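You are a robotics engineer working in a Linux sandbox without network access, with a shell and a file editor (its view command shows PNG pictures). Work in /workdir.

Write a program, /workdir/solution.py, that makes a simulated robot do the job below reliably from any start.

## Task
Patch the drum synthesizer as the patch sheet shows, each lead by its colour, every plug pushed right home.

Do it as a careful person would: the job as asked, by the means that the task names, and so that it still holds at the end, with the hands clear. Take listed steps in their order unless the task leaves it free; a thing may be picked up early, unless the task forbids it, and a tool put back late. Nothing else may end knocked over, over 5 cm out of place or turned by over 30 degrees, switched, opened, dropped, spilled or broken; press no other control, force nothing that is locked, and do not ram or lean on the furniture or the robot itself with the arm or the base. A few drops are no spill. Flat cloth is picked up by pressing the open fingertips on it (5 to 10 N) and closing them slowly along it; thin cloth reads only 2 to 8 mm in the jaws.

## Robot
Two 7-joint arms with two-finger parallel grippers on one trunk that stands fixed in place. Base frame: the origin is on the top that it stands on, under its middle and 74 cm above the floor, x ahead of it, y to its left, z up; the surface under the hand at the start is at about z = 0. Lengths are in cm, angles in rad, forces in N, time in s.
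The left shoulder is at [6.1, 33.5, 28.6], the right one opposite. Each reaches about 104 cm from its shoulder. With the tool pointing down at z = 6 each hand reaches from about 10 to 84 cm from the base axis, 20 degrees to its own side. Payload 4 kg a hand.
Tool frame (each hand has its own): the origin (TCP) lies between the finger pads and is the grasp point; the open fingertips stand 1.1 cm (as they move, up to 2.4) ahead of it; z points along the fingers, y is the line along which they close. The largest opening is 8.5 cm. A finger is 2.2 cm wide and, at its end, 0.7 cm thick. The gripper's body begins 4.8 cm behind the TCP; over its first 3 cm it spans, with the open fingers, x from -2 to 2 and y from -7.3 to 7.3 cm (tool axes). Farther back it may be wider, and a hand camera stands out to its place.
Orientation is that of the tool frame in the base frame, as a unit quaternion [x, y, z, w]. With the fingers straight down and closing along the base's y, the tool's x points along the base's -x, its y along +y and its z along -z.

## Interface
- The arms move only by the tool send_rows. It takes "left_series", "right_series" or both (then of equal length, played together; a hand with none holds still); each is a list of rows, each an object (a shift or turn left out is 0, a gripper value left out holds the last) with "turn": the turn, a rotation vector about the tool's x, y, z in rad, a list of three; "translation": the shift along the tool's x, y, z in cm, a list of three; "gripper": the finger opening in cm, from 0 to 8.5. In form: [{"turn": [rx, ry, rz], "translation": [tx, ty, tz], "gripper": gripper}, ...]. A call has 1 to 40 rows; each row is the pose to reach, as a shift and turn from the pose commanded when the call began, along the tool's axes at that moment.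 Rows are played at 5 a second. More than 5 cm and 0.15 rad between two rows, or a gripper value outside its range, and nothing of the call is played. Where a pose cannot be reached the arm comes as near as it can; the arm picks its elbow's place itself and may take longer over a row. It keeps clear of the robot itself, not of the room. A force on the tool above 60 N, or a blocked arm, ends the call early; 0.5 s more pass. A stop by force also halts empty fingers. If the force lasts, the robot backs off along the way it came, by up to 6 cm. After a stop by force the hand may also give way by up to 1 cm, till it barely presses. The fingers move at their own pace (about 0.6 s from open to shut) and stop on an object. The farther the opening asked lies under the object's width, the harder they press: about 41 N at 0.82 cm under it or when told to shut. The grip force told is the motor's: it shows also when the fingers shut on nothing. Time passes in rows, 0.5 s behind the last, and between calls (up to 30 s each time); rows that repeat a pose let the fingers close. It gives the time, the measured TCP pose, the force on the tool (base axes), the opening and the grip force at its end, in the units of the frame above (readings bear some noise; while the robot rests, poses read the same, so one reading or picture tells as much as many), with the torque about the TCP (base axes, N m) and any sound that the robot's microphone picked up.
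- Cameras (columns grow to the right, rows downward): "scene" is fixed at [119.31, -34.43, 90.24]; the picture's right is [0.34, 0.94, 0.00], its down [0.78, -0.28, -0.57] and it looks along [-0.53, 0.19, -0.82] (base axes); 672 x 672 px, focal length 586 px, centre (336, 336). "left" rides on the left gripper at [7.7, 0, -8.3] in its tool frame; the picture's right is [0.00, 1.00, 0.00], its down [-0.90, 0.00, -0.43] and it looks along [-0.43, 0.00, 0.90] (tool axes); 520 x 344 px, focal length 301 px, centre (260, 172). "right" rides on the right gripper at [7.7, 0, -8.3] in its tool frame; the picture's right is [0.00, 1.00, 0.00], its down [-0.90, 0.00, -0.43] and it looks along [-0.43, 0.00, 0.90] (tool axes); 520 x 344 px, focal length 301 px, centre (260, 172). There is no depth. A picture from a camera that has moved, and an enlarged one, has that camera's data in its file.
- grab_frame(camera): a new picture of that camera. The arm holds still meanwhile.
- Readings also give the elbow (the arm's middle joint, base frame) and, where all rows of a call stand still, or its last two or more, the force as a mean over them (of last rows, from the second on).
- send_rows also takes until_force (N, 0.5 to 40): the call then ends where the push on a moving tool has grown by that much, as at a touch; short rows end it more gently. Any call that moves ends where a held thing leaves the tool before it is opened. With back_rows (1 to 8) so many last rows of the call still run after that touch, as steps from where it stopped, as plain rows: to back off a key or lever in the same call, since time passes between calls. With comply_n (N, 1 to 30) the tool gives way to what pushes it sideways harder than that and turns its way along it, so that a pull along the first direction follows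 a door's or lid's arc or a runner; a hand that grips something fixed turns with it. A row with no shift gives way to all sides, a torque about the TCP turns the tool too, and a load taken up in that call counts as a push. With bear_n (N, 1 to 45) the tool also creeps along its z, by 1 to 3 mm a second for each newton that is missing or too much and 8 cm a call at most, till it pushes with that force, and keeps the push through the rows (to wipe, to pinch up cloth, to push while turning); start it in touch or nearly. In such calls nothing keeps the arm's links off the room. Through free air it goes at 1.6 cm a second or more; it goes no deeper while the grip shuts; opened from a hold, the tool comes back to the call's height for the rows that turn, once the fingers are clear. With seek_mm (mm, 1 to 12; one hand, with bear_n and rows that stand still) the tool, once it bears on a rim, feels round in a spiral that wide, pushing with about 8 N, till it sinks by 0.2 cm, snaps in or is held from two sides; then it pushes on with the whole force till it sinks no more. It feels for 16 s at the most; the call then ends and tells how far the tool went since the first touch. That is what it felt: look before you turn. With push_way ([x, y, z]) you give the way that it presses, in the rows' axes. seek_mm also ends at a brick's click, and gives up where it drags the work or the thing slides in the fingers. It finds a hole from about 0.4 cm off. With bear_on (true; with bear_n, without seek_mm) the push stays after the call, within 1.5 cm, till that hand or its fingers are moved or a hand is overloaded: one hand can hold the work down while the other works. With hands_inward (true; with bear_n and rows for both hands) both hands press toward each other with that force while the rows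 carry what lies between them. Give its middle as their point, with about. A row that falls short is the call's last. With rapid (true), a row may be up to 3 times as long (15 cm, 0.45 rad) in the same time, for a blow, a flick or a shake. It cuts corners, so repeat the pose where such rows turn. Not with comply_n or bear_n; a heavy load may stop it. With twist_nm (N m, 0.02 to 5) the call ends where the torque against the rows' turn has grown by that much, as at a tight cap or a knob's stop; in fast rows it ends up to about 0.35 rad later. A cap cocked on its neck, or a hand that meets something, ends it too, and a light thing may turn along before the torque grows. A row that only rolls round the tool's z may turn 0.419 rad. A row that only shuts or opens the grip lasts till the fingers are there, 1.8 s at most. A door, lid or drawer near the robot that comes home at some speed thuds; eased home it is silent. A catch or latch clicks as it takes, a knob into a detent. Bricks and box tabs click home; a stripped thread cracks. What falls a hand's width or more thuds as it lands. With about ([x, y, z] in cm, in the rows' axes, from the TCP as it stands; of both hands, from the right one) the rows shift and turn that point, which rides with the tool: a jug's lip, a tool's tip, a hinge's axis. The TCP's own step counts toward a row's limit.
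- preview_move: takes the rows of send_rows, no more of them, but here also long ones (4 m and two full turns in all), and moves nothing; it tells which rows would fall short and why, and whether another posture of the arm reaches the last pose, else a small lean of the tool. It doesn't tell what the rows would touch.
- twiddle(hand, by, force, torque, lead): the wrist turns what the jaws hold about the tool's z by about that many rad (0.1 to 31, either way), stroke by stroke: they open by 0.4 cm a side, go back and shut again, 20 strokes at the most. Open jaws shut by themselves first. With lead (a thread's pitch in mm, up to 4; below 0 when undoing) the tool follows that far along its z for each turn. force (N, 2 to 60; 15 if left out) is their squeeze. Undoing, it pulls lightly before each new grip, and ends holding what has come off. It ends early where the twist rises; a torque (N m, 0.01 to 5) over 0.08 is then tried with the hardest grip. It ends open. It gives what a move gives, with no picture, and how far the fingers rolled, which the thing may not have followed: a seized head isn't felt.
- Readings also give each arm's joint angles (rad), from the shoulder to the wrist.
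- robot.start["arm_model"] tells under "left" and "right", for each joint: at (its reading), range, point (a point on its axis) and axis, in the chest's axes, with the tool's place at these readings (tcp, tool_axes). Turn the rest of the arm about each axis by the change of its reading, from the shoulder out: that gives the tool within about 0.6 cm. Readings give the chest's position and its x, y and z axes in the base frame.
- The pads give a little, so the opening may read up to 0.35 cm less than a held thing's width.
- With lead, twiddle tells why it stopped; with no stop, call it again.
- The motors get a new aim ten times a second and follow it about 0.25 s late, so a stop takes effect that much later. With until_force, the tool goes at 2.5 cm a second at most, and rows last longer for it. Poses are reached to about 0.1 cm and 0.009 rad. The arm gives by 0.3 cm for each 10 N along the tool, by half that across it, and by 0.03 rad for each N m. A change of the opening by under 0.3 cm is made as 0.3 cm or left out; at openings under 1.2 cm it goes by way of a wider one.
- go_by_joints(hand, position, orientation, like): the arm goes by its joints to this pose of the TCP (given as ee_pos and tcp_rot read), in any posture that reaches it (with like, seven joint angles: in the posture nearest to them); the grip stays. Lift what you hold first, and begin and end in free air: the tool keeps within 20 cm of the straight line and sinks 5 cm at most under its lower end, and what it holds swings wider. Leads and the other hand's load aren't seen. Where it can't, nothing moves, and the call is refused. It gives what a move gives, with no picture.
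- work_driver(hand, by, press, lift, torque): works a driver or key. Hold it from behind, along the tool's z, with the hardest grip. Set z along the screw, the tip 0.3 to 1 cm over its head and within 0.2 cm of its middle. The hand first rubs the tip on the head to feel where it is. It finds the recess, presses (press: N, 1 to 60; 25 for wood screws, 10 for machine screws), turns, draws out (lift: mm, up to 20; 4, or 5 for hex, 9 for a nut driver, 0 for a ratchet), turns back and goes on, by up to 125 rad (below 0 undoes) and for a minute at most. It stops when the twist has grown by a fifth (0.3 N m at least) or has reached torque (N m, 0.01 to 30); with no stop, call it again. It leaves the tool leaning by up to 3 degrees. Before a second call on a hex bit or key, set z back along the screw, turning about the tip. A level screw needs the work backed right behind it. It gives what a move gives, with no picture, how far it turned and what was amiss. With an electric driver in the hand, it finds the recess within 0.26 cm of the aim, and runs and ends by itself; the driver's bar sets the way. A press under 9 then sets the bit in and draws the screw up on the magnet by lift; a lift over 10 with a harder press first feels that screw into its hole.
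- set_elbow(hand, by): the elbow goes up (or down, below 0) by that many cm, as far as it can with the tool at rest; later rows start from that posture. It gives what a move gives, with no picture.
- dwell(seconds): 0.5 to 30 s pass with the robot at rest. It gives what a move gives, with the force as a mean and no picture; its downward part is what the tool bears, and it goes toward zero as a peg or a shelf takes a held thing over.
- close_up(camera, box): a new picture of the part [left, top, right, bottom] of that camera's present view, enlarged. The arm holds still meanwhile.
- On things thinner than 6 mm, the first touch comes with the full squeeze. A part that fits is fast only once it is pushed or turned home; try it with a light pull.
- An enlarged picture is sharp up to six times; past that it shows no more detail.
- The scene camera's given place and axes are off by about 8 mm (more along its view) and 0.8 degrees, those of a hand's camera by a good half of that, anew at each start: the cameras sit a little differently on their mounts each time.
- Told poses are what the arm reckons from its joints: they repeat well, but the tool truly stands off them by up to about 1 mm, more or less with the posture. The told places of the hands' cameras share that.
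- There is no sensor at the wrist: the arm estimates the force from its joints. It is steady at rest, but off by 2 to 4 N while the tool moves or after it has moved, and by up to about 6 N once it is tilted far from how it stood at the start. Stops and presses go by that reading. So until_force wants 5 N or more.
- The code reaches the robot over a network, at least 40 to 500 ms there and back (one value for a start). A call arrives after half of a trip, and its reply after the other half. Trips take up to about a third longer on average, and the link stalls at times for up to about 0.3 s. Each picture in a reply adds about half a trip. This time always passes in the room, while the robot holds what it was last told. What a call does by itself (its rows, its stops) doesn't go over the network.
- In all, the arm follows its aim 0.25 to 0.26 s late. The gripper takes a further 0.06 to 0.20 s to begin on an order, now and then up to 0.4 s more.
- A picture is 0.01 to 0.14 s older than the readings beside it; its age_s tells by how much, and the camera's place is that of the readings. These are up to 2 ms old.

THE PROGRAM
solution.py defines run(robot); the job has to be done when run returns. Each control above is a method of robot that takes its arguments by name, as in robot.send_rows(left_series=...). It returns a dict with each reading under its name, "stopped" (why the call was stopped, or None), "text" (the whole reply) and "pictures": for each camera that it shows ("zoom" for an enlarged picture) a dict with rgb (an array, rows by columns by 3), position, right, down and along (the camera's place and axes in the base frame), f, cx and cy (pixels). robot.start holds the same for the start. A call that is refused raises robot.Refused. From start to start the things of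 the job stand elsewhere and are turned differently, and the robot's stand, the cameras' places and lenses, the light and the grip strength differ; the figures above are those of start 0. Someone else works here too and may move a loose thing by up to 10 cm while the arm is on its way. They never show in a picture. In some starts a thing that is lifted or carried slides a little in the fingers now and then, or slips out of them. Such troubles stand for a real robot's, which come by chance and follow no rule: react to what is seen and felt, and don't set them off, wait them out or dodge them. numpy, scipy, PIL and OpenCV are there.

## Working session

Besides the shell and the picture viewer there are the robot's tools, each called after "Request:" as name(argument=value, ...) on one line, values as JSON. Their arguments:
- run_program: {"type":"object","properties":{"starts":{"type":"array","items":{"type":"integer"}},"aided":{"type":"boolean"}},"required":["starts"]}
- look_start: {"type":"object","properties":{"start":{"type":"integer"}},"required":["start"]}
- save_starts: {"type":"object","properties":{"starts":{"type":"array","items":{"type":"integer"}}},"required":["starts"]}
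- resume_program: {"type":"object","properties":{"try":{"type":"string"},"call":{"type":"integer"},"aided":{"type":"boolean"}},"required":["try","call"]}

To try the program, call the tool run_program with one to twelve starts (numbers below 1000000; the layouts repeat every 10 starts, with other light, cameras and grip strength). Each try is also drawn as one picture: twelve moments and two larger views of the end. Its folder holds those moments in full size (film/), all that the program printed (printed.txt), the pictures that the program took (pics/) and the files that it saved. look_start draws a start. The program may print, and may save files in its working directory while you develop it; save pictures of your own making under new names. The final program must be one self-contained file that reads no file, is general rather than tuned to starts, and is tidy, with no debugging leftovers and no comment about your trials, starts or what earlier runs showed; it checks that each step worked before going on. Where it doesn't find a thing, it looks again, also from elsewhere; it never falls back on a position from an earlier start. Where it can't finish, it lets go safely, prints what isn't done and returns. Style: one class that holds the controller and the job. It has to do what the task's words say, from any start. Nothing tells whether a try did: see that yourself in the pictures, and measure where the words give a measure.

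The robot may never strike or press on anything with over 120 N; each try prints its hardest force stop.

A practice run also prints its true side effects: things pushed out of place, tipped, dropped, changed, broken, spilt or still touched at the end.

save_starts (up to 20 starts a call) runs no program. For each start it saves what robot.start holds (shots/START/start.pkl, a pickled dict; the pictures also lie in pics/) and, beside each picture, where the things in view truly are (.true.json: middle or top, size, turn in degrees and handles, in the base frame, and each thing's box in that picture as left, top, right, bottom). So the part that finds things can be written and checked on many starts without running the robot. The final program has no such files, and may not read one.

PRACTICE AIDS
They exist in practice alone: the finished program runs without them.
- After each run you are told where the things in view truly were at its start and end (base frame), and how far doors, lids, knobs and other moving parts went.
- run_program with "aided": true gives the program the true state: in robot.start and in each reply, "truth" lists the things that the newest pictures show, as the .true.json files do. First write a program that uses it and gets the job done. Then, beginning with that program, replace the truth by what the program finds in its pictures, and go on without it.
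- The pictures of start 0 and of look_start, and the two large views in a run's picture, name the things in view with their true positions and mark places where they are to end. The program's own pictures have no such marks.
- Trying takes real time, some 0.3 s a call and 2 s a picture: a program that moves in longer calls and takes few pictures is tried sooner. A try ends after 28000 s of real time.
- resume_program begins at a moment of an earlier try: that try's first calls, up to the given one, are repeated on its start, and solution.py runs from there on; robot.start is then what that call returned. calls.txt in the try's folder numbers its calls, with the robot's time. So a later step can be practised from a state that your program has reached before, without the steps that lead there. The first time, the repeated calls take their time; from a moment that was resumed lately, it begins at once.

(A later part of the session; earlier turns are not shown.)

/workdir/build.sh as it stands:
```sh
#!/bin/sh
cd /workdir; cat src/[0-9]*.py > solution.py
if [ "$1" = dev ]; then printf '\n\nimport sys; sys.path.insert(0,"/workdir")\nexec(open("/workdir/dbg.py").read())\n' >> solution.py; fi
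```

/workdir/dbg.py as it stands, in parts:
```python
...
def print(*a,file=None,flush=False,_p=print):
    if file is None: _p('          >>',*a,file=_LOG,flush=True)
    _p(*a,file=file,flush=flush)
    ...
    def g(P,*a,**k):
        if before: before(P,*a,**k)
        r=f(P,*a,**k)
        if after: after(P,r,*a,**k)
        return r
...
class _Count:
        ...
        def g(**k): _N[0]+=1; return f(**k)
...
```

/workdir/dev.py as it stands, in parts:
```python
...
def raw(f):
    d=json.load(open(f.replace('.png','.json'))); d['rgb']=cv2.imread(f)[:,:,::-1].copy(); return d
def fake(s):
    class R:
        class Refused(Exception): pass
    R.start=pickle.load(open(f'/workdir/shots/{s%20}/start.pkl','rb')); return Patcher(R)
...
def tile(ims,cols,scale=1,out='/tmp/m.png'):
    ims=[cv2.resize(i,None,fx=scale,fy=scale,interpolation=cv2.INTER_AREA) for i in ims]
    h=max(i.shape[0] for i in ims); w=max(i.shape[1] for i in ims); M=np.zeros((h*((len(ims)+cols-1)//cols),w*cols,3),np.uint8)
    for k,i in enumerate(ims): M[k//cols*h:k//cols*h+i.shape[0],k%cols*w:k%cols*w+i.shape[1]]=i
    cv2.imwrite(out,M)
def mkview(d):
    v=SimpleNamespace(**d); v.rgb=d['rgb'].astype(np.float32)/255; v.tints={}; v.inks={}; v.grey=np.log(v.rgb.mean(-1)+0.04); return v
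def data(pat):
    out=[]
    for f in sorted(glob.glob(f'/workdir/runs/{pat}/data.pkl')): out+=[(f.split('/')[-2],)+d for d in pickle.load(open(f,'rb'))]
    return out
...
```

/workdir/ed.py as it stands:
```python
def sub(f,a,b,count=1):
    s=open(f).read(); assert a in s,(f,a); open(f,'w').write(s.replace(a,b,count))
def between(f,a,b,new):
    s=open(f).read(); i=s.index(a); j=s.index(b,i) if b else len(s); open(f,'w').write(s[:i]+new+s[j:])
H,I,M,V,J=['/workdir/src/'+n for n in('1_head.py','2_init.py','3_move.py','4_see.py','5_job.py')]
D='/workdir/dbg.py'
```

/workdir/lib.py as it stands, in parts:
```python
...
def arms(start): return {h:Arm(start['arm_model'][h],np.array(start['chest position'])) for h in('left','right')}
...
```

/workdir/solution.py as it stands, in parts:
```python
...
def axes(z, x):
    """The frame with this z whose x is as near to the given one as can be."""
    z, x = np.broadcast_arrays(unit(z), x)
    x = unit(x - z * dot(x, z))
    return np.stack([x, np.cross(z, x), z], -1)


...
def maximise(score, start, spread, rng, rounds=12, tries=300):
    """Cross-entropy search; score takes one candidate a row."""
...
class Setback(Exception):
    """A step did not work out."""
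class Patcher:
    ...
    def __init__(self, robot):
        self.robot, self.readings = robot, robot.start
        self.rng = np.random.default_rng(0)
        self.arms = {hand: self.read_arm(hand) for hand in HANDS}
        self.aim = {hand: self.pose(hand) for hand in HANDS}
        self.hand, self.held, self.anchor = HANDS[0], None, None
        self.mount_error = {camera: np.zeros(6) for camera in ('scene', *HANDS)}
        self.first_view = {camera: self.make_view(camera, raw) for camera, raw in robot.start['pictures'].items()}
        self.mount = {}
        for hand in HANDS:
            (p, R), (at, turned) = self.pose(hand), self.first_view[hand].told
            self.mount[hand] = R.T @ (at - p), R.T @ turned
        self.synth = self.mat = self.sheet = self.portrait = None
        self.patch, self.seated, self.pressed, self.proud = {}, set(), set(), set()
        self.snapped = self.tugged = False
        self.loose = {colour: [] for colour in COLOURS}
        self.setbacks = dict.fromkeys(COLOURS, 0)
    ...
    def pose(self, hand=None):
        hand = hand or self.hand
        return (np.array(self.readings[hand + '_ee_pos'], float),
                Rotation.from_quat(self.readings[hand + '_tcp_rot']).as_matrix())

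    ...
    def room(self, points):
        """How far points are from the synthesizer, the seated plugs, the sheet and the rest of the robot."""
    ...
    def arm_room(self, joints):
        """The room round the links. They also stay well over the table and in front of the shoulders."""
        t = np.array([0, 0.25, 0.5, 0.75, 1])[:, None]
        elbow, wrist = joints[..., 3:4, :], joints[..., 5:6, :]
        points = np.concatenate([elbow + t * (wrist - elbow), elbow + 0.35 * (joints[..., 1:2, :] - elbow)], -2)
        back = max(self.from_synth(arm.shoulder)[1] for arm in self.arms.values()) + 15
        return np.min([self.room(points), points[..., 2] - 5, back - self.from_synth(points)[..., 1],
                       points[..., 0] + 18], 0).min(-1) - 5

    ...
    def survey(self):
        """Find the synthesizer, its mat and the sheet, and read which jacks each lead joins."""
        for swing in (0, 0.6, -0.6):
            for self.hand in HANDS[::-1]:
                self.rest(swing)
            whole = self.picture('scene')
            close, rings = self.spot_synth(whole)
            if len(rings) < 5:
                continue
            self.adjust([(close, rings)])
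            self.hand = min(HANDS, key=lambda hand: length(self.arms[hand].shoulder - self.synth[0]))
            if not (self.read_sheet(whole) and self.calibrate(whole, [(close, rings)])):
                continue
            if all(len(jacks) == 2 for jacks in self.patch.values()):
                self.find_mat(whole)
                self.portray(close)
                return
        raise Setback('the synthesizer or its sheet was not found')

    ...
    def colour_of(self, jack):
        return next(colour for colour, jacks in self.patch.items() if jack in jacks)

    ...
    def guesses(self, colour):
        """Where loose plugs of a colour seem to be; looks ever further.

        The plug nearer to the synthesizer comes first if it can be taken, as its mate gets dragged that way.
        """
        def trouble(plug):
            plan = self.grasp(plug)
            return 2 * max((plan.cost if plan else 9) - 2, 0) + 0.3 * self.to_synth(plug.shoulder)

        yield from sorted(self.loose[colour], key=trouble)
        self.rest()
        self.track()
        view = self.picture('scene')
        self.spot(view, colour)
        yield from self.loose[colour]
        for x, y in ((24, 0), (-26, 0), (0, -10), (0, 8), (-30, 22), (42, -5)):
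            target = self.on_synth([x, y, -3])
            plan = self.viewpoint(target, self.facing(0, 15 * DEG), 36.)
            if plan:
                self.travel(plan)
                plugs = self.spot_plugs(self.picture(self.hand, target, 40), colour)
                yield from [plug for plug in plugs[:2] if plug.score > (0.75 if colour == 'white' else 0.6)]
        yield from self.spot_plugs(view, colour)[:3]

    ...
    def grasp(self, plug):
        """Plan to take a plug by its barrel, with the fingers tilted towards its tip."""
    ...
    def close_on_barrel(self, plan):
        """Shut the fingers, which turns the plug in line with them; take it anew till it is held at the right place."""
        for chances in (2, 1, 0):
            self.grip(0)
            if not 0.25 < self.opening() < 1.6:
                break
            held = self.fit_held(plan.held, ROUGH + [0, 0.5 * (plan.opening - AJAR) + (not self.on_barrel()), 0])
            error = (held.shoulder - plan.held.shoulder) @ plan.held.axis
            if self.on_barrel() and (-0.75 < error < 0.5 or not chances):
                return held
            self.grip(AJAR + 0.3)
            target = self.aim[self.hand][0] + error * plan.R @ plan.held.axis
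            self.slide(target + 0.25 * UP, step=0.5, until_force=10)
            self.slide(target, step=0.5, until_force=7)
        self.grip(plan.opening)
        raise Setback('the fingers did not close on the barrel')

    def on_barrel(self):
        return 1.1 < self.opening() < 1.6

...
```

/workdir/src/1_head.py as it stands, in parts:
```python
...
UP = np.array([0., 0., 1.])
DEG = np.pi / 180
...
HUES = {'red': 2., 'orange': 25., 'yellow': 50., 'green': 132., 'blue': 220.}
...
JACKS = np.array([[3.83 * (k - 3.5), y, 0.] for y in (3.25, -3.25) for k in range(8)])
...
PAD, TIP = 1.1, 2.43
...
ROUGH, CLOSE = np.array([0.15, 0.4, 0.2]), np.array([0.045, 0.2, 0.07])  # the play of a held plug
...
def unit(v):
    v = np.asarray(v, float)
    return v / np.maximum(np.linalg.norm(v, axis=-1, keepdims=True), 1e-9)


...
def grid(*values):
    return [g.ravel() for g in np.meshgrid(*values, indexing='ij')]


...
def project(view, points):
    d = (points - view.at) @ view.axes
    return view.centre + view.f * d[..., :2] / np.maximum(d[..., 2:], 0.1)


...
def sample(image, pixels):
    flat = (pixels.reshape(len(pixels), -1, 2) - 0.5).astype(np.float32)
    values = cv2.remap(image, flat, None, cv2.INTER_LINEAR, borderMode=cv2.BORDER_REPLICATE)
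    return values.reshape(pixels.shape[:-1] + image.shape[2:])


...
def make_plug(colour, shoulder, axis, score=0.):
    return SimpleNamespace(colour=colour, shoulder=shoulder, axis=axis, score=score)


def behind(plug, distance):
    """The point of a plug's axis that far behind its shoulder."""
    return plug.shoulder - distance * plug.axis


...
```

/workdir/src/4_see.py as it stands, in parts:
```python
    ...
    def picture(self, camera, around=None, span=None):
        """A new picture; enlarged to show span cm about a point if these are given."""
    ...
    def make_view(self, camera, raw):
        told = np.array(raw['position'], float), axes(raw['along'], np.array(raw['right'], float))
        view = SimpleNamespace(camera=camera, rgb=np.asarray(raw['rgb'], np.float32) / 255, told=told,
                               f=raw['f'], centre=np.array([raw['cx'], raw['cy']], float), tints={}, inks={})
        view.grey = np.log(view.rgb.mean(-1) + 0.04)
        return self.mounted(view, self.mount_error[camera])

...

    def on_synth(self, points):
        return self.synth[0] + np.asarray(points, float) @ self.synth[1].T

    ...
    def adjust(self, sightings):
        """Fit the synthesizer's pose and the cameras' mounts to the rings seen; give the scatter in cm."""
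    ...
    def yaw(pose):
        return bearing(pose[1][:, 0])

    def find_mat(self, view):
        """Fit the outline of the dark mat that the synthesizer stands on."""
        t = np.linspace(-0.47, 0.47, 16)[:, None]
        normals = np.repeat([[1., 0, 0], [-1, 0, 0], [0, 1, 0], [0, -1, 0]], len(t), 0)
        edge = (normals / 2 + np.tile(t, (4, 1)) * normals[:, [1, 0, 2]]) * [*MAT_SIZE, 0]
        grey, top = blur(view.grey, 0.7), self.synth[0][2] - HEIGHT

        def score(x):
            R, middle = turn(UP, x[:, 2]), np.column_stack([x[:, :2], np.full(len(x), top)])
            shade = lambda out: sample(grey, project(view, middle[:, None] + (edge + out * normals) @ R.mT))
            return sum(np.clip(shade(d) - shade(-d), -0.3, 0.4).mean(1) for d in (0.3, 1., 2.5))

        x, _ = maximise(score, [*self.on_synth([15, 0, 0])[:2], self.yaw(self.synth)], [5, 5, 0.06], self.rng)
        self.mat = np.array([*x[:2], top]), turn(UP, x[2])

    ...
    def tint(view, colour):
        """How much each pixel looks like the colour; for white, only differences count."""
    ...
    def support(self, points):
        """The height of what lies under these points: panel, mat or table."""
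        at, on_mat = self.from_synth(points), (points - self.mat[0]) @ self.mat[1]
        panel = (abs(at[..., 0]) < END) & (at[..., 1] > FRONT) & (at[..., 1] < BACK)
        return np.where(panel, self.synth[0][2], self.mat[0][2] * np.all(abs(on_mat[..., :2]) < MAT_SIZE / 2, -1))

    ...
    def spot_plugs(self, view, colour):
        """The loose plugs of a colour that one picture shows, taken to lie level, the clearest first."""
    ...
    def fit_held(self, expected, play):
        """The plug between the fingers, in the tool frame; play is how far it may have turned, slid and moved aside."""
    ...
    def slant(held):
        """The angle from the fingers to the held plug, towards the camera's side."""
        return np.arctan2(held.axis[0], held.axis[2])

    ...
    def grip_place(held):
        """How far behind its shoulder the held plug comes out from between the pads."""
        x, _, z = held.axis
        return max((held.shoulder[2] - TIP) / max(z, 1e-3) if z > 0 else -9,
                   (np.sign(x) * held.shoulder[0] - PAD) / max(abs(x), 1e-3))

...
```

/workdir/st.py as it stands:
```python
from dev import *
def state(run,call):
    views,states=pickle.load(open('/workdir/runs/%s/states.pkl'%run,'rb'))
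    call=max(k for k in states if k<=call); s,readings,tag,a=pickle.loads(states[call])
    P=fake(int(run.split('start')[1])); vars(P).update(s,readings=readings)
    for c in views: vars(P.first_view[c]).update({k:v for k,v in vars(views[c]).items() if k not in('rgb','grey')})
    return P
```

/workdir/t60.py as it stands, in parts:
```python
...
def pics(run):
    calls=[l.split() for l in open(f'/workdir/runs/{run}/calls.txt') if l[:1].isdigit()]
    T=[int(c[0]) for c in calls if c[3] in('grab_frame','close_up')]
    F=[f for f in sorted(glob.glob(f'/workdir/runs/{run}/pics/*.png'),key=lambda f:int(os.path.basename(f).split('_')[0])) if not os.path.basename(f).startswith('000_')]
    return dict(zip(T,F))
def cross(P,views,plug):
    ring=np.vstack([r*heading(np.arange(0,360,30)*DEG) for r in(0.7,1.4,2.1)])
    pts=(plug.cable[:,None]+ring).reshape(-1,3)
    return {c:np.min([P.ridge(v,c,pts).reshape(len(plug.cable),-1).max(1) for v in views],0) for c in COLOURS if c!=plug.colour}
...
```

View /tmp/m.png

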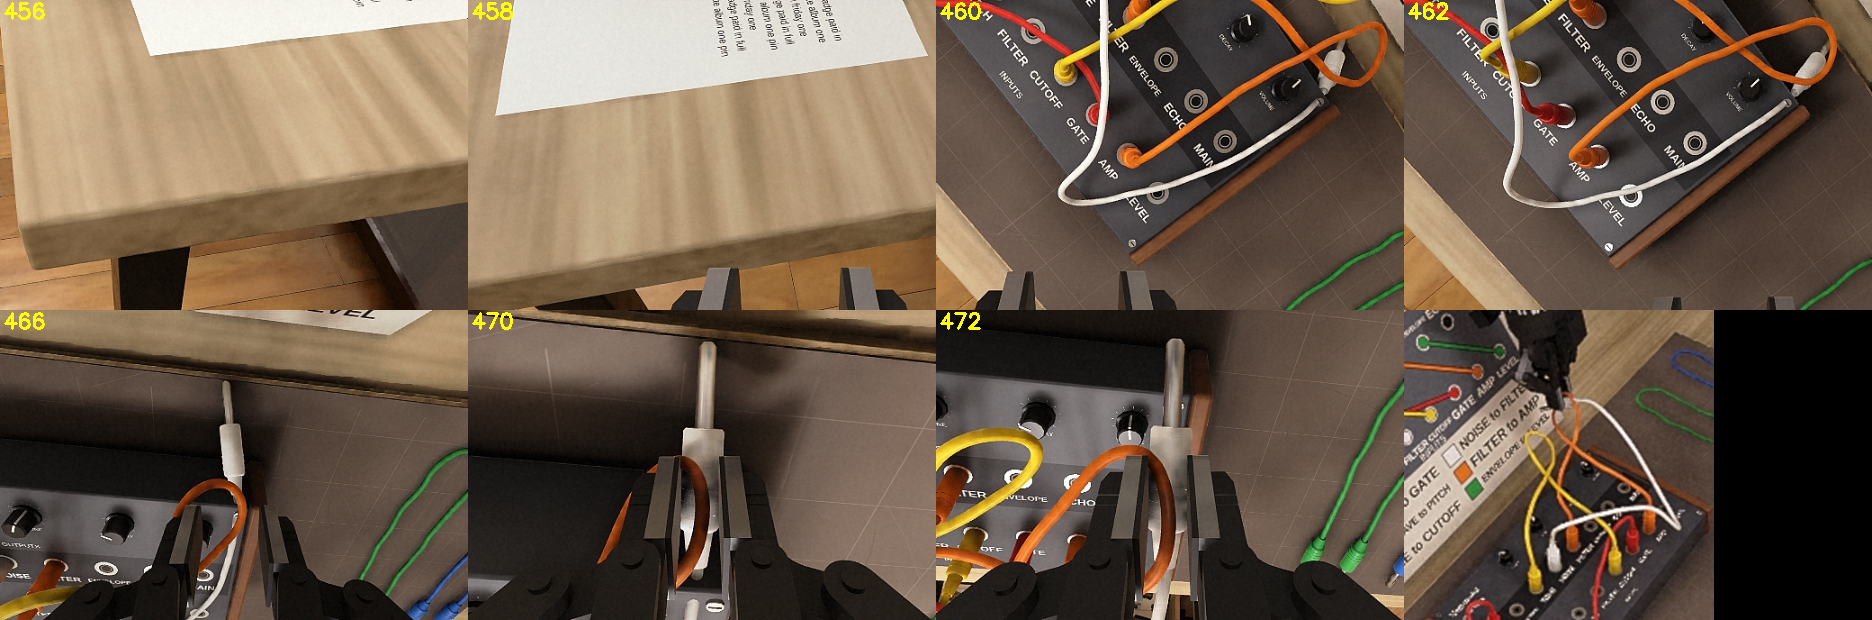

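```bash
cd /workdir && sed -n '/def fit_held/,/def slant/p' src/4_see.py; cat > t66.py <<'E'
from t60 import *
X=unit(np.array([60.4,14.6,0])-[73.2,22.8,0]); Y=np.cross(UP,X); mid=np.array([73.2,22.8,0])-JACKS[0,0]*X-JACKS[0,1]*Y
print('blue plugs in the turned synth frame',[((np.array(b)-mid)@np.column_stack([X,Y])).round(0) for b in ([20.1,38.1,0],[16,38.1,0])])
P=fake(1)
def cover(view,h,p,R):
    s,y=grid(np.arange(0.3,3.2,0.15),(-0.4,-0.2,0,0.2,0.4)); px=project(view,p+(behind(h,s[:,None])+y[:,None]*[0,1,0])@R.T)
    return max((sample(P.tint(view,c),px[None]).mean(),c) for c in HUES if c!=h.colour)
res=[]
for run in [f'032_start6{k}' for k in range(10)]+[f'033_start7{k}' for k in range(10)]:
    last=None;n=0
    for d in data(run):
        n=n+1 if d[1]=='held' and last=='held' else 0; last=d[1]
        if d[1]=='held':
            v=mkview(d[5]); c=cover(v,d[3],*d[6]); res.append((c[0],c[1],d[3].colour,run,n,img(v) if c[0]>0.02 else None))
res.sort(key=lambda r:-r[0]); print(len(res)); print([(round(float(r[0]),2),r[1][0],r[2][0],r[3][-2:],r[4]) for r in res[:24]])
ims=[]
for r in res[:12]:
    if r[5] is not None: cv2.putText(r[5],'%.2f %s n%d'%(r[0],r[3][-2:],r[4]),(3,24),0,0.8,(0,255,255),2); ims.append(r[5])
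tile(ims,4,0.75)
E
python3 t66.py
```

```text
    def fit_held(self, expected, play):
        """The plug between the fingers, in the tool frame; play is how far it may have turned, slid and moved aside."""
        def unpack(x):
            axis = np.stack([np.sin(x[:, 0]), 0 * x[:, 0], np.cos(x[:, 0])], -1)
            return pinch + x[:, 1:2] * axis + x[:, 2:3] * np.cross([0, 1, 0], axis) + x[:, 3:] * [0, 1, 0], axis

        def score(x, steps):
            shoulder, axis = unpack(x)
            doubt = np.hypot(length((x - [slant, place, 0, 0]) / [*play, 0.3]), 1)
            return self.edge_score(view, expected.colour, p + shoulder @ R.T, axis @ R.T, steps) - 0.022 * doubt

        (p, R), slant, place = self.pose(), self.slant(expected), self.grip_place(expected)
        pinch, view = behind(expected, place), self.picture(self.hand, p + R @ [0.5, 0, TIP], 10 + play[1])
        x = np.column_stack(grid(slant + np.arange(-36, 37, 6) * DEG, place + np.arange(-3, 3.6, 0.12),
                                 (-0.4, 0, 0.4), [0]))
        x = x[score(x, (0.08, 0.16)).argmax()]
        x, value = maximise(lambda x: score(x, (0.03, 0.06, 0.12)), x, [0.1, 0.2, play[2], 0.05], self.rng, 10, 200)
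        (shoulder,), (axis,) = unpack(x[None])
        shoulder = shoulder + BLOOM * unit(shoulder - self.mount[self.hand][0])
        return make_plug(expected.colour, shoulder * [1, 0, 1], axis, value)

    @staticmethod
    def slant(held):
blue plugs in the turned synth frame [array([ 23., -38.]), array([ 27., -40.])]
982
[(0.96, 'o', 'y', '75', 3), (0.91, 'o', 'y', '77', 3), (0.86, 'o', 'y', '76', 3), (0.82, 'o', 'y', '75', 3), (0.76, 'o', 'y', '78', 3), (0.66, 'o', 'y', '62', 3), (0.66, 'o', 'y', '68', 3), (0.63, 'o', 'y', '79', 3), (0.62, 'o', 'y', '63', 3), (0.62, 'o', 'y', '61', 3), (0.62, 'o', 'y', '62', 5), (0.61, 'o', 'y', '61', 3), (0.58, 'o', 'y', '64', 3), (0.57, 'o', 'y', '61', 6), (0.55, 'o', 'y', '79', 3), (0.51, 'o', 'y', '64', 3), (0.5, 'o', 'y', '70', 3), (0.48, 'o', 'y', '62', 3), (0.45, 'o', 'y', '70', 3), (0.41, 'o', 'y', '66', 3), (0.35, 'o', 'y', '71', 3), (0.35, 'o', 'y', '66', 3), (0.32, 'o', 'y', '67', 3), (0.29, 'o', 'y', '76', 3)]
```

View /tmp/m.png

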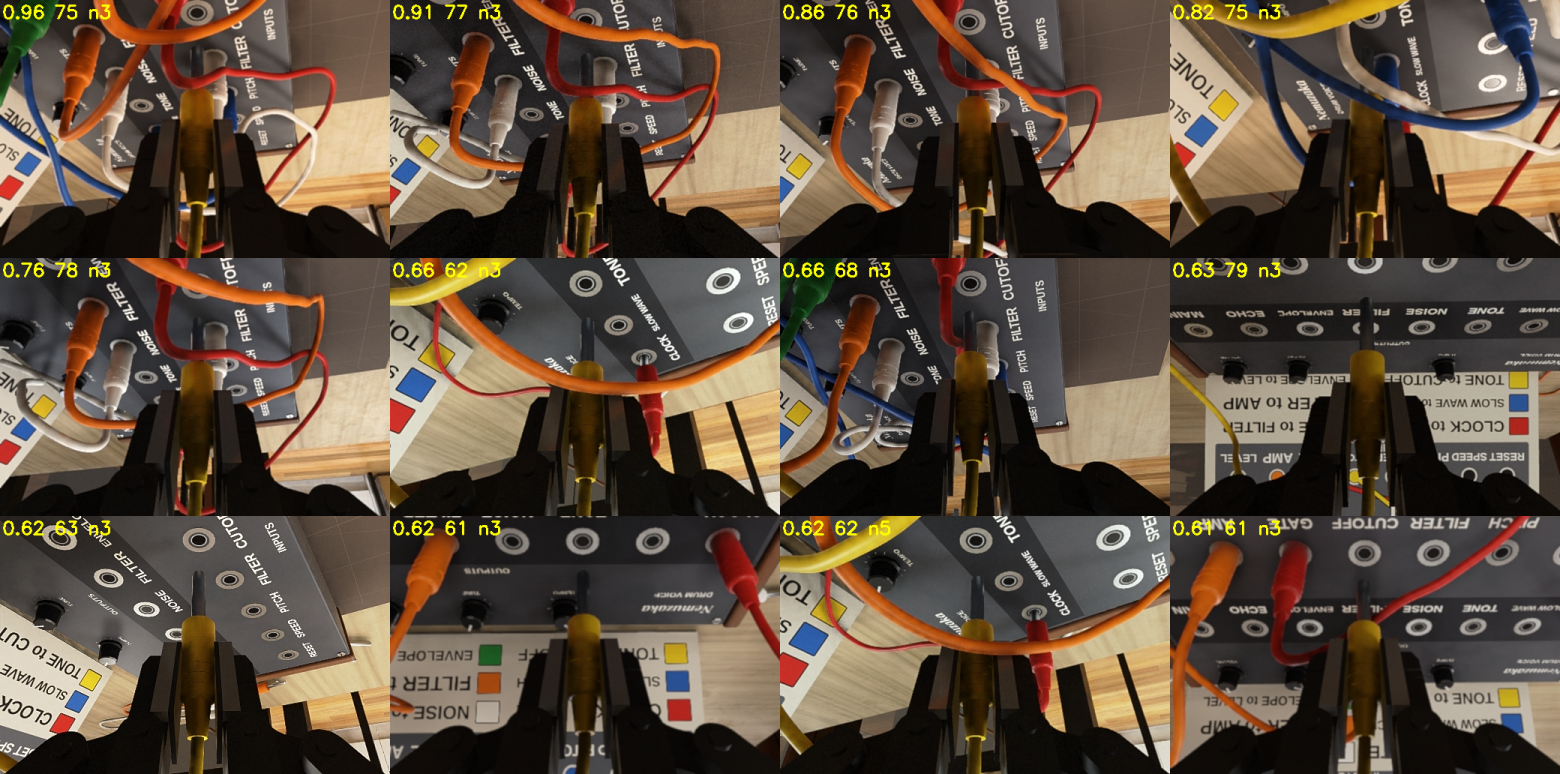

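```bash
cd /workdir && sed -i "s/        if d\[1\]=='held':/        if d[1]=='held' and n<=1 and abs(P.slant(d[2]))>0.75:/; s/if c\[0\]>0.02/if c[0]>0.004/" t66.py && cat >> t66.py <<'E'
F=pics('042_start91'); P=fake(1)
for k in (470,472):
    v=P.make_view('left',raw(F[k])); off,T=P.mount['left']; R=v.told[1]@T.T; p=v.told[0]-R@off
    P.pose=lambda *a:(p,R); P.picture=lambda *a:v; P.hand='left'
    ax=np.array([np.cos(.5),0,np.sin(.5)]); h=P.fit_held(make_plug('white',np.array([0.3,0,TIP])+1.5*ax,ax),ROUGH+[0.2,0.3,0]); print(k,cover(v,h,p,R),P.slant(h)/DEG,P.grip_place(h))
E
python3 t66.py
```

```text
blue plugs in the turned synth frame [array([ 23., -38.]), array([ 27., -40.])]
450
[(0.14, 'o', 'y', '75', 1), (0.13, 'o', 'y', '76', 0), (0.13, 'o', 'y', '66', 0), (0.13, 'o', 'y', '76', 1), (0.13, 'o', 'y', '75', 0), (0.11, 'o', 'y', '77', 0), (0.11, 'o', 'y', '66', 1), (0.1, 'o', 'y', '63', 0), (0.09, 'o', 'y', '77', 1), (0.07, 'o', 'y', '64', 1), (0.05, 'o', 'y', '79', 1), (0.05, 'o', 'y', '65', 0), (0.05, 'o', 'y', '79', 0), (0.05, 'o', 'y', '70', 1), (0.04, 'o', 'y', '70', 0), (0.04, 'o', 'y', '72', 0), (0.04, 'o', 'y', '61', 0), (0.04, 'o', 'y', '67', 0), (0.04, 'o', 'y', '78', 0), (0.03, 'o', 'y', '72', 1), (0.03, 'o', 'y', '64', 0), (0.03, 'o', 'y', '67', 1), (0.03, 'o', 'y', '63', 1), (0.03, 'o', 'y', '66', 1)]
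470 (np.float32(0.26381442), 'orange') 73.99683947272939 1.5746386117320623
472 (np.float32(0.22358139), 'orange') 72.76296477752543 1.393546715002912
```

View /tmp/m.png

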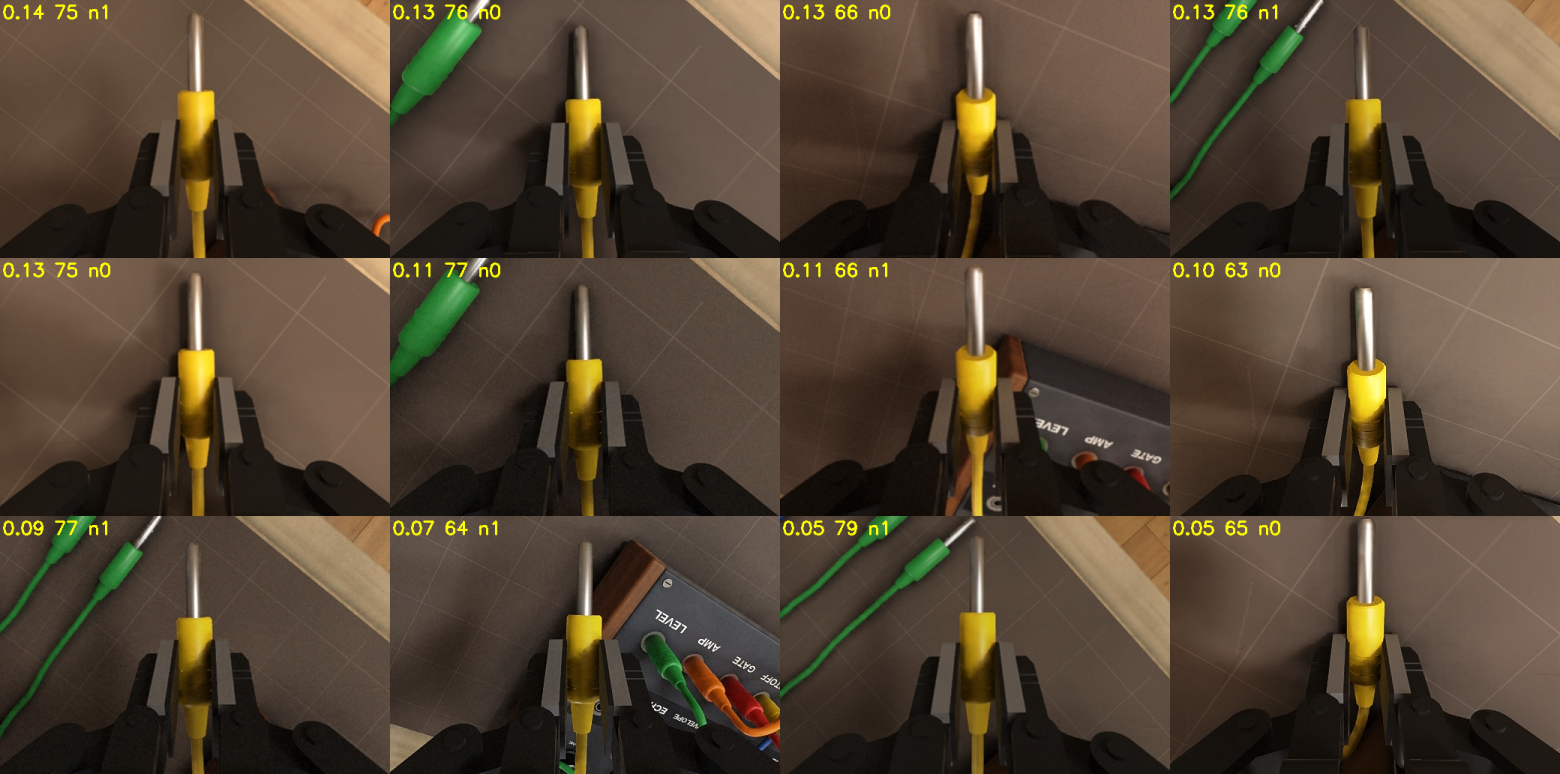

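```bash
cd /workdir && sed -n '/def on_synth/,/def match/p' src/4_see.py && python3 - <<'E'
from ed import *
between(V,'    def on_synth(self, points):','    @staticmethod\n    def match','''    def on_synth(self, points, pose=None):
        middle, R = pose or self.synth
        return middle + np.asarray(points, float) @ R.T

    def from_synth(self, points, pose=None):
        middle, R = pose or self.synth
        return (points - middle) @ R

''')
sub(I,"self.synth = self.mat = self.sheet = self.portrait = None","self.synth = self.site = self.mat = self.sheet = self.portrait = None  # site: the synthesizer's first pose")
sub(J,'''            self.adjust([(close, rings)])
''','''            self.adjust([(close, rings)])
            self.site = self.synth
''')
sub(J,"target = self.on_synth([x, y, -3])","target = self.on_synth([x, y, -3], self.site)")
sub(V,'''        at = self.from_synth(points)
        good = (abs''','''        at = self.from_synth(points, self.site)
        good = (abs''')
sub(M,'''        back = max(self.from_synth(arm.shoulder)[1] for arm in self.arms.values()) + 15
        return np.min([self.room(points), points[..., 2] - 5, back - self.from_synth(points)[..., 1],
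''','''        back = max(self.from_synth(arm.shoulder, self.site)[1] for arm in self.arms.values()) + 15
        return np.min([self.room(points), points[..., 2] - 5, back - self.from_synth(points, self.site)[..., 1],
''')
sub(V,'''        x, _ = maximise(score, [*self.on_synth([15, 0, 0])[:2], self.yaw(self.synth)], [5, 5, 0.06], self.rng)
''','''        guesses = (self.on_synth([15, 0, 0]), self.synth[1]), *[self.mat] * bool(self.mat)
        fits = [maximise(score, [*guess[0][:2], self.yaw(guess)], [5, 5, 0.06], self.rng) for guess in guesses]
        x, _ = max(fits, key=lambda fit: fit[1])
''')
sub(V,'''    @staticmethod
    def slant(held):''','''    def entangled(self, held):
        """Whether a plugged-in lead, of a hue that can be told apart, passes in front of the plug in the fingers."""
        (p, R), view = self.pose(), self.picture(self.hand)
        along, aside = grid(np.arange(0.3, 3.2, 0.15), np.linspace(-0.4, 0.4, 5))
        pixels = project(view, p + (behind(held, along[:, None]) + np.outer(aside, [0, 1, 0])) @ R.T)
        return any(sample(self.tint(view, colour), pixels[None]).mean() > 0.1
                   for colour in HUES.keys() & {self.colour_of(jack) for jack in self.seated}
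                   if abs(HUES[colour] - HUES.get(held.colour, np.inf)) > 30)

    @staticmethod
    def slant(held):''')
sub(J,'''            if self.on_barrel() and (-0.75 < error < 0.5 or not chances):
                return held
''','''            if self.on_barrel() and (-0.75 < error < 0.5 or not chances):
                if self.entangled(held):
                    break
                return held
''')
sub(J,"raise Setback('the fingers did not close on the barrel')","raise Setback('the fingers did not close on the barrel alone')")
E
./build.sh; sed -n '/def on_synth/,/def match/p' solution.py; awk 'length>120' solution.py; grep -n "self.synth\b.* = \|self.synth =" solution.py | cut -c1-140
sed -i 's/    for c in views: vars/    P.site=P.synth\n    for c in views: vars/' st.py
cat > t67.py <<'E'
from t60 import *
P=state('033_start71',10**6); P.site=P.synth; F=pics('042_start91'); P.mount_error={c:np.zeros(6) for c in P.mount_error}; P.held=None
# hooked loop
off,T=P.mount['left']; pose=P.pose
for k in (470,472):
    v=P.make_view('left',raw(F[k])); R=v.told[1]@T.T; p=v.told[0]-R@off
    P.pose=lambda *a:(p,R); P.picture=lambda *a:v
    ax=np.array([np.cos(.5),0,np.sin(.5)]); h=P.fit_held(make_plug('white',np.array([0.3,0,TIP])+1.5*ax,ax),ROUGH+[0.2,0.3,0]); print(k,'entangled',P.entangled(h))
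n=bad=0
for run in [f'032_start6{k}' for k in range(10)]+[f'033_start7{k}' for k in range(10)]:
    last=None;m=0
    for d in data(run):
        m=m+1 if d[1]=='held' and last=='held' else 0; last=d[1]
        if d[1]=='held' and m<=1 and abs(P.slant(d[2]))>0.75:
            v=mkview(d[5]); P.pose=lambda *a:d[6]; P.picture=lambda *a:v; n+=1; bad+=P.entangled(d[3])
print('false alarms',bad,'of',n)
# turned synth
P.pose=pose; v=P.make_view('scene',raw(F[493])); P.picture=lambda *a:v
P.find_mat(P.make_view('scene',raw(F[435]))); print('mat before',P.mat[0],P.yaw(P.mat)/DEG)
X=unit(np.array([60.4,14.6,0])-[73.2,22.8,0]); Y=np.cross(UP,X); P.synth=(np.array([73.2,22.8,P.synth[0][2]])-JACKS[0,0]*X-JACKS[0,1]*Y,axes(UP,X)); P.seated={0,13,2,12,3,4,14}
P.find_mat(v); print('mat after',P.mat[0],P.yaw(P.mat)/DEG)
for c in ('blue','green'):
    G=P.spot_plugs(v,c)[:2]; print(c,[(g.shoulder.round(0),round(g.score,2),(lambda pl:pl and round(pl.cost,1))(P.grasp(g))) for g in G])
E
python3 t67.py
```

```text
    def on_synth(self, points):
        return self.synth[0] + np.asarray(points, float) @ self.synth[1].T

    def from_synth(self, points):
        return (points - self.synth[0]) @ self.synth[1]

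    @staticmethod
    def match(view, template, scale, planes, size, method=cv2.TM_CCOEFF_NORMED):
    def on_synth(self, points, pose=None):
        middle, R = pose or self.synth
        return middle + np.asarray(points, float) @ R.T

    def from_synth(self, points, pose=None):
        middle, R = pose or self.synth
        return (points - middle) @ R

    @staticmethod
    def match(view, template, scale, planes, size, method=cv2.TM_CCOEFF_NORMED):
220:        self.synth = self.site = self.mat = self.sheet = self.portrait = None  # site: the synthesizer's first pose
628:        self.synth = middle, axes(UP, right)
653:            self.synth = middle, self.synth[1]
657:        self.synth = middle, self.synth[1]
665:            self.synth = x[:3], turn(UP, x[3])
1019:        likeness, self.synth = self.find_synth(close, middles, yaws, (46, 22), 5)
1048:        self.synth = found if likeness > 0.35 else known
1051:            self.synth = known
470 entangled True
472 entangled True
false alarms 0 of 450
mat before [44.88 26.39  1.27] 179.78224712416818
mat after [44.94 26.41  1.27] 179.90738461890896
blue [(array([14., 38.,  2.]), np.float32(0.85), None), (array([18., 38.,  2.]), np.float32(0.84), np.float64(2.4))]
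green [(array([24., 38.,  2.]), np.float32(0.8), np.float64(1.6)), (array([28., 38.,  2.]), np.float32(0.78), np.float64(1.1))]
```

```bash
cd /workdir && python3 - <<'E'
from ed import *
sub(V,"guesses = (self.on_synth([15, 0, 0]), self.synth[1]), *[self.mat] * bool(self.mat)","guesses = [(self.on_synth([15, 0, 0]), self.synth[1])] + ([self.mat] if self.mat else [])")
E
./build.sh && python3 t67.py | head -5 && awk 'length>120' solution.py | wc -l && grep -c "open(\|exec(\|truth" solution.py; cp solution.py old/solution_043.py; cp -r src old/src_043
```

```text
470 entangled True
472 entangled True
false alarms 0 of 450
mat before [44.88 26.39  1.27] 179.78224712416818
mat after [44.94 26.41  1.27] 179.90738461890896
0
0
```

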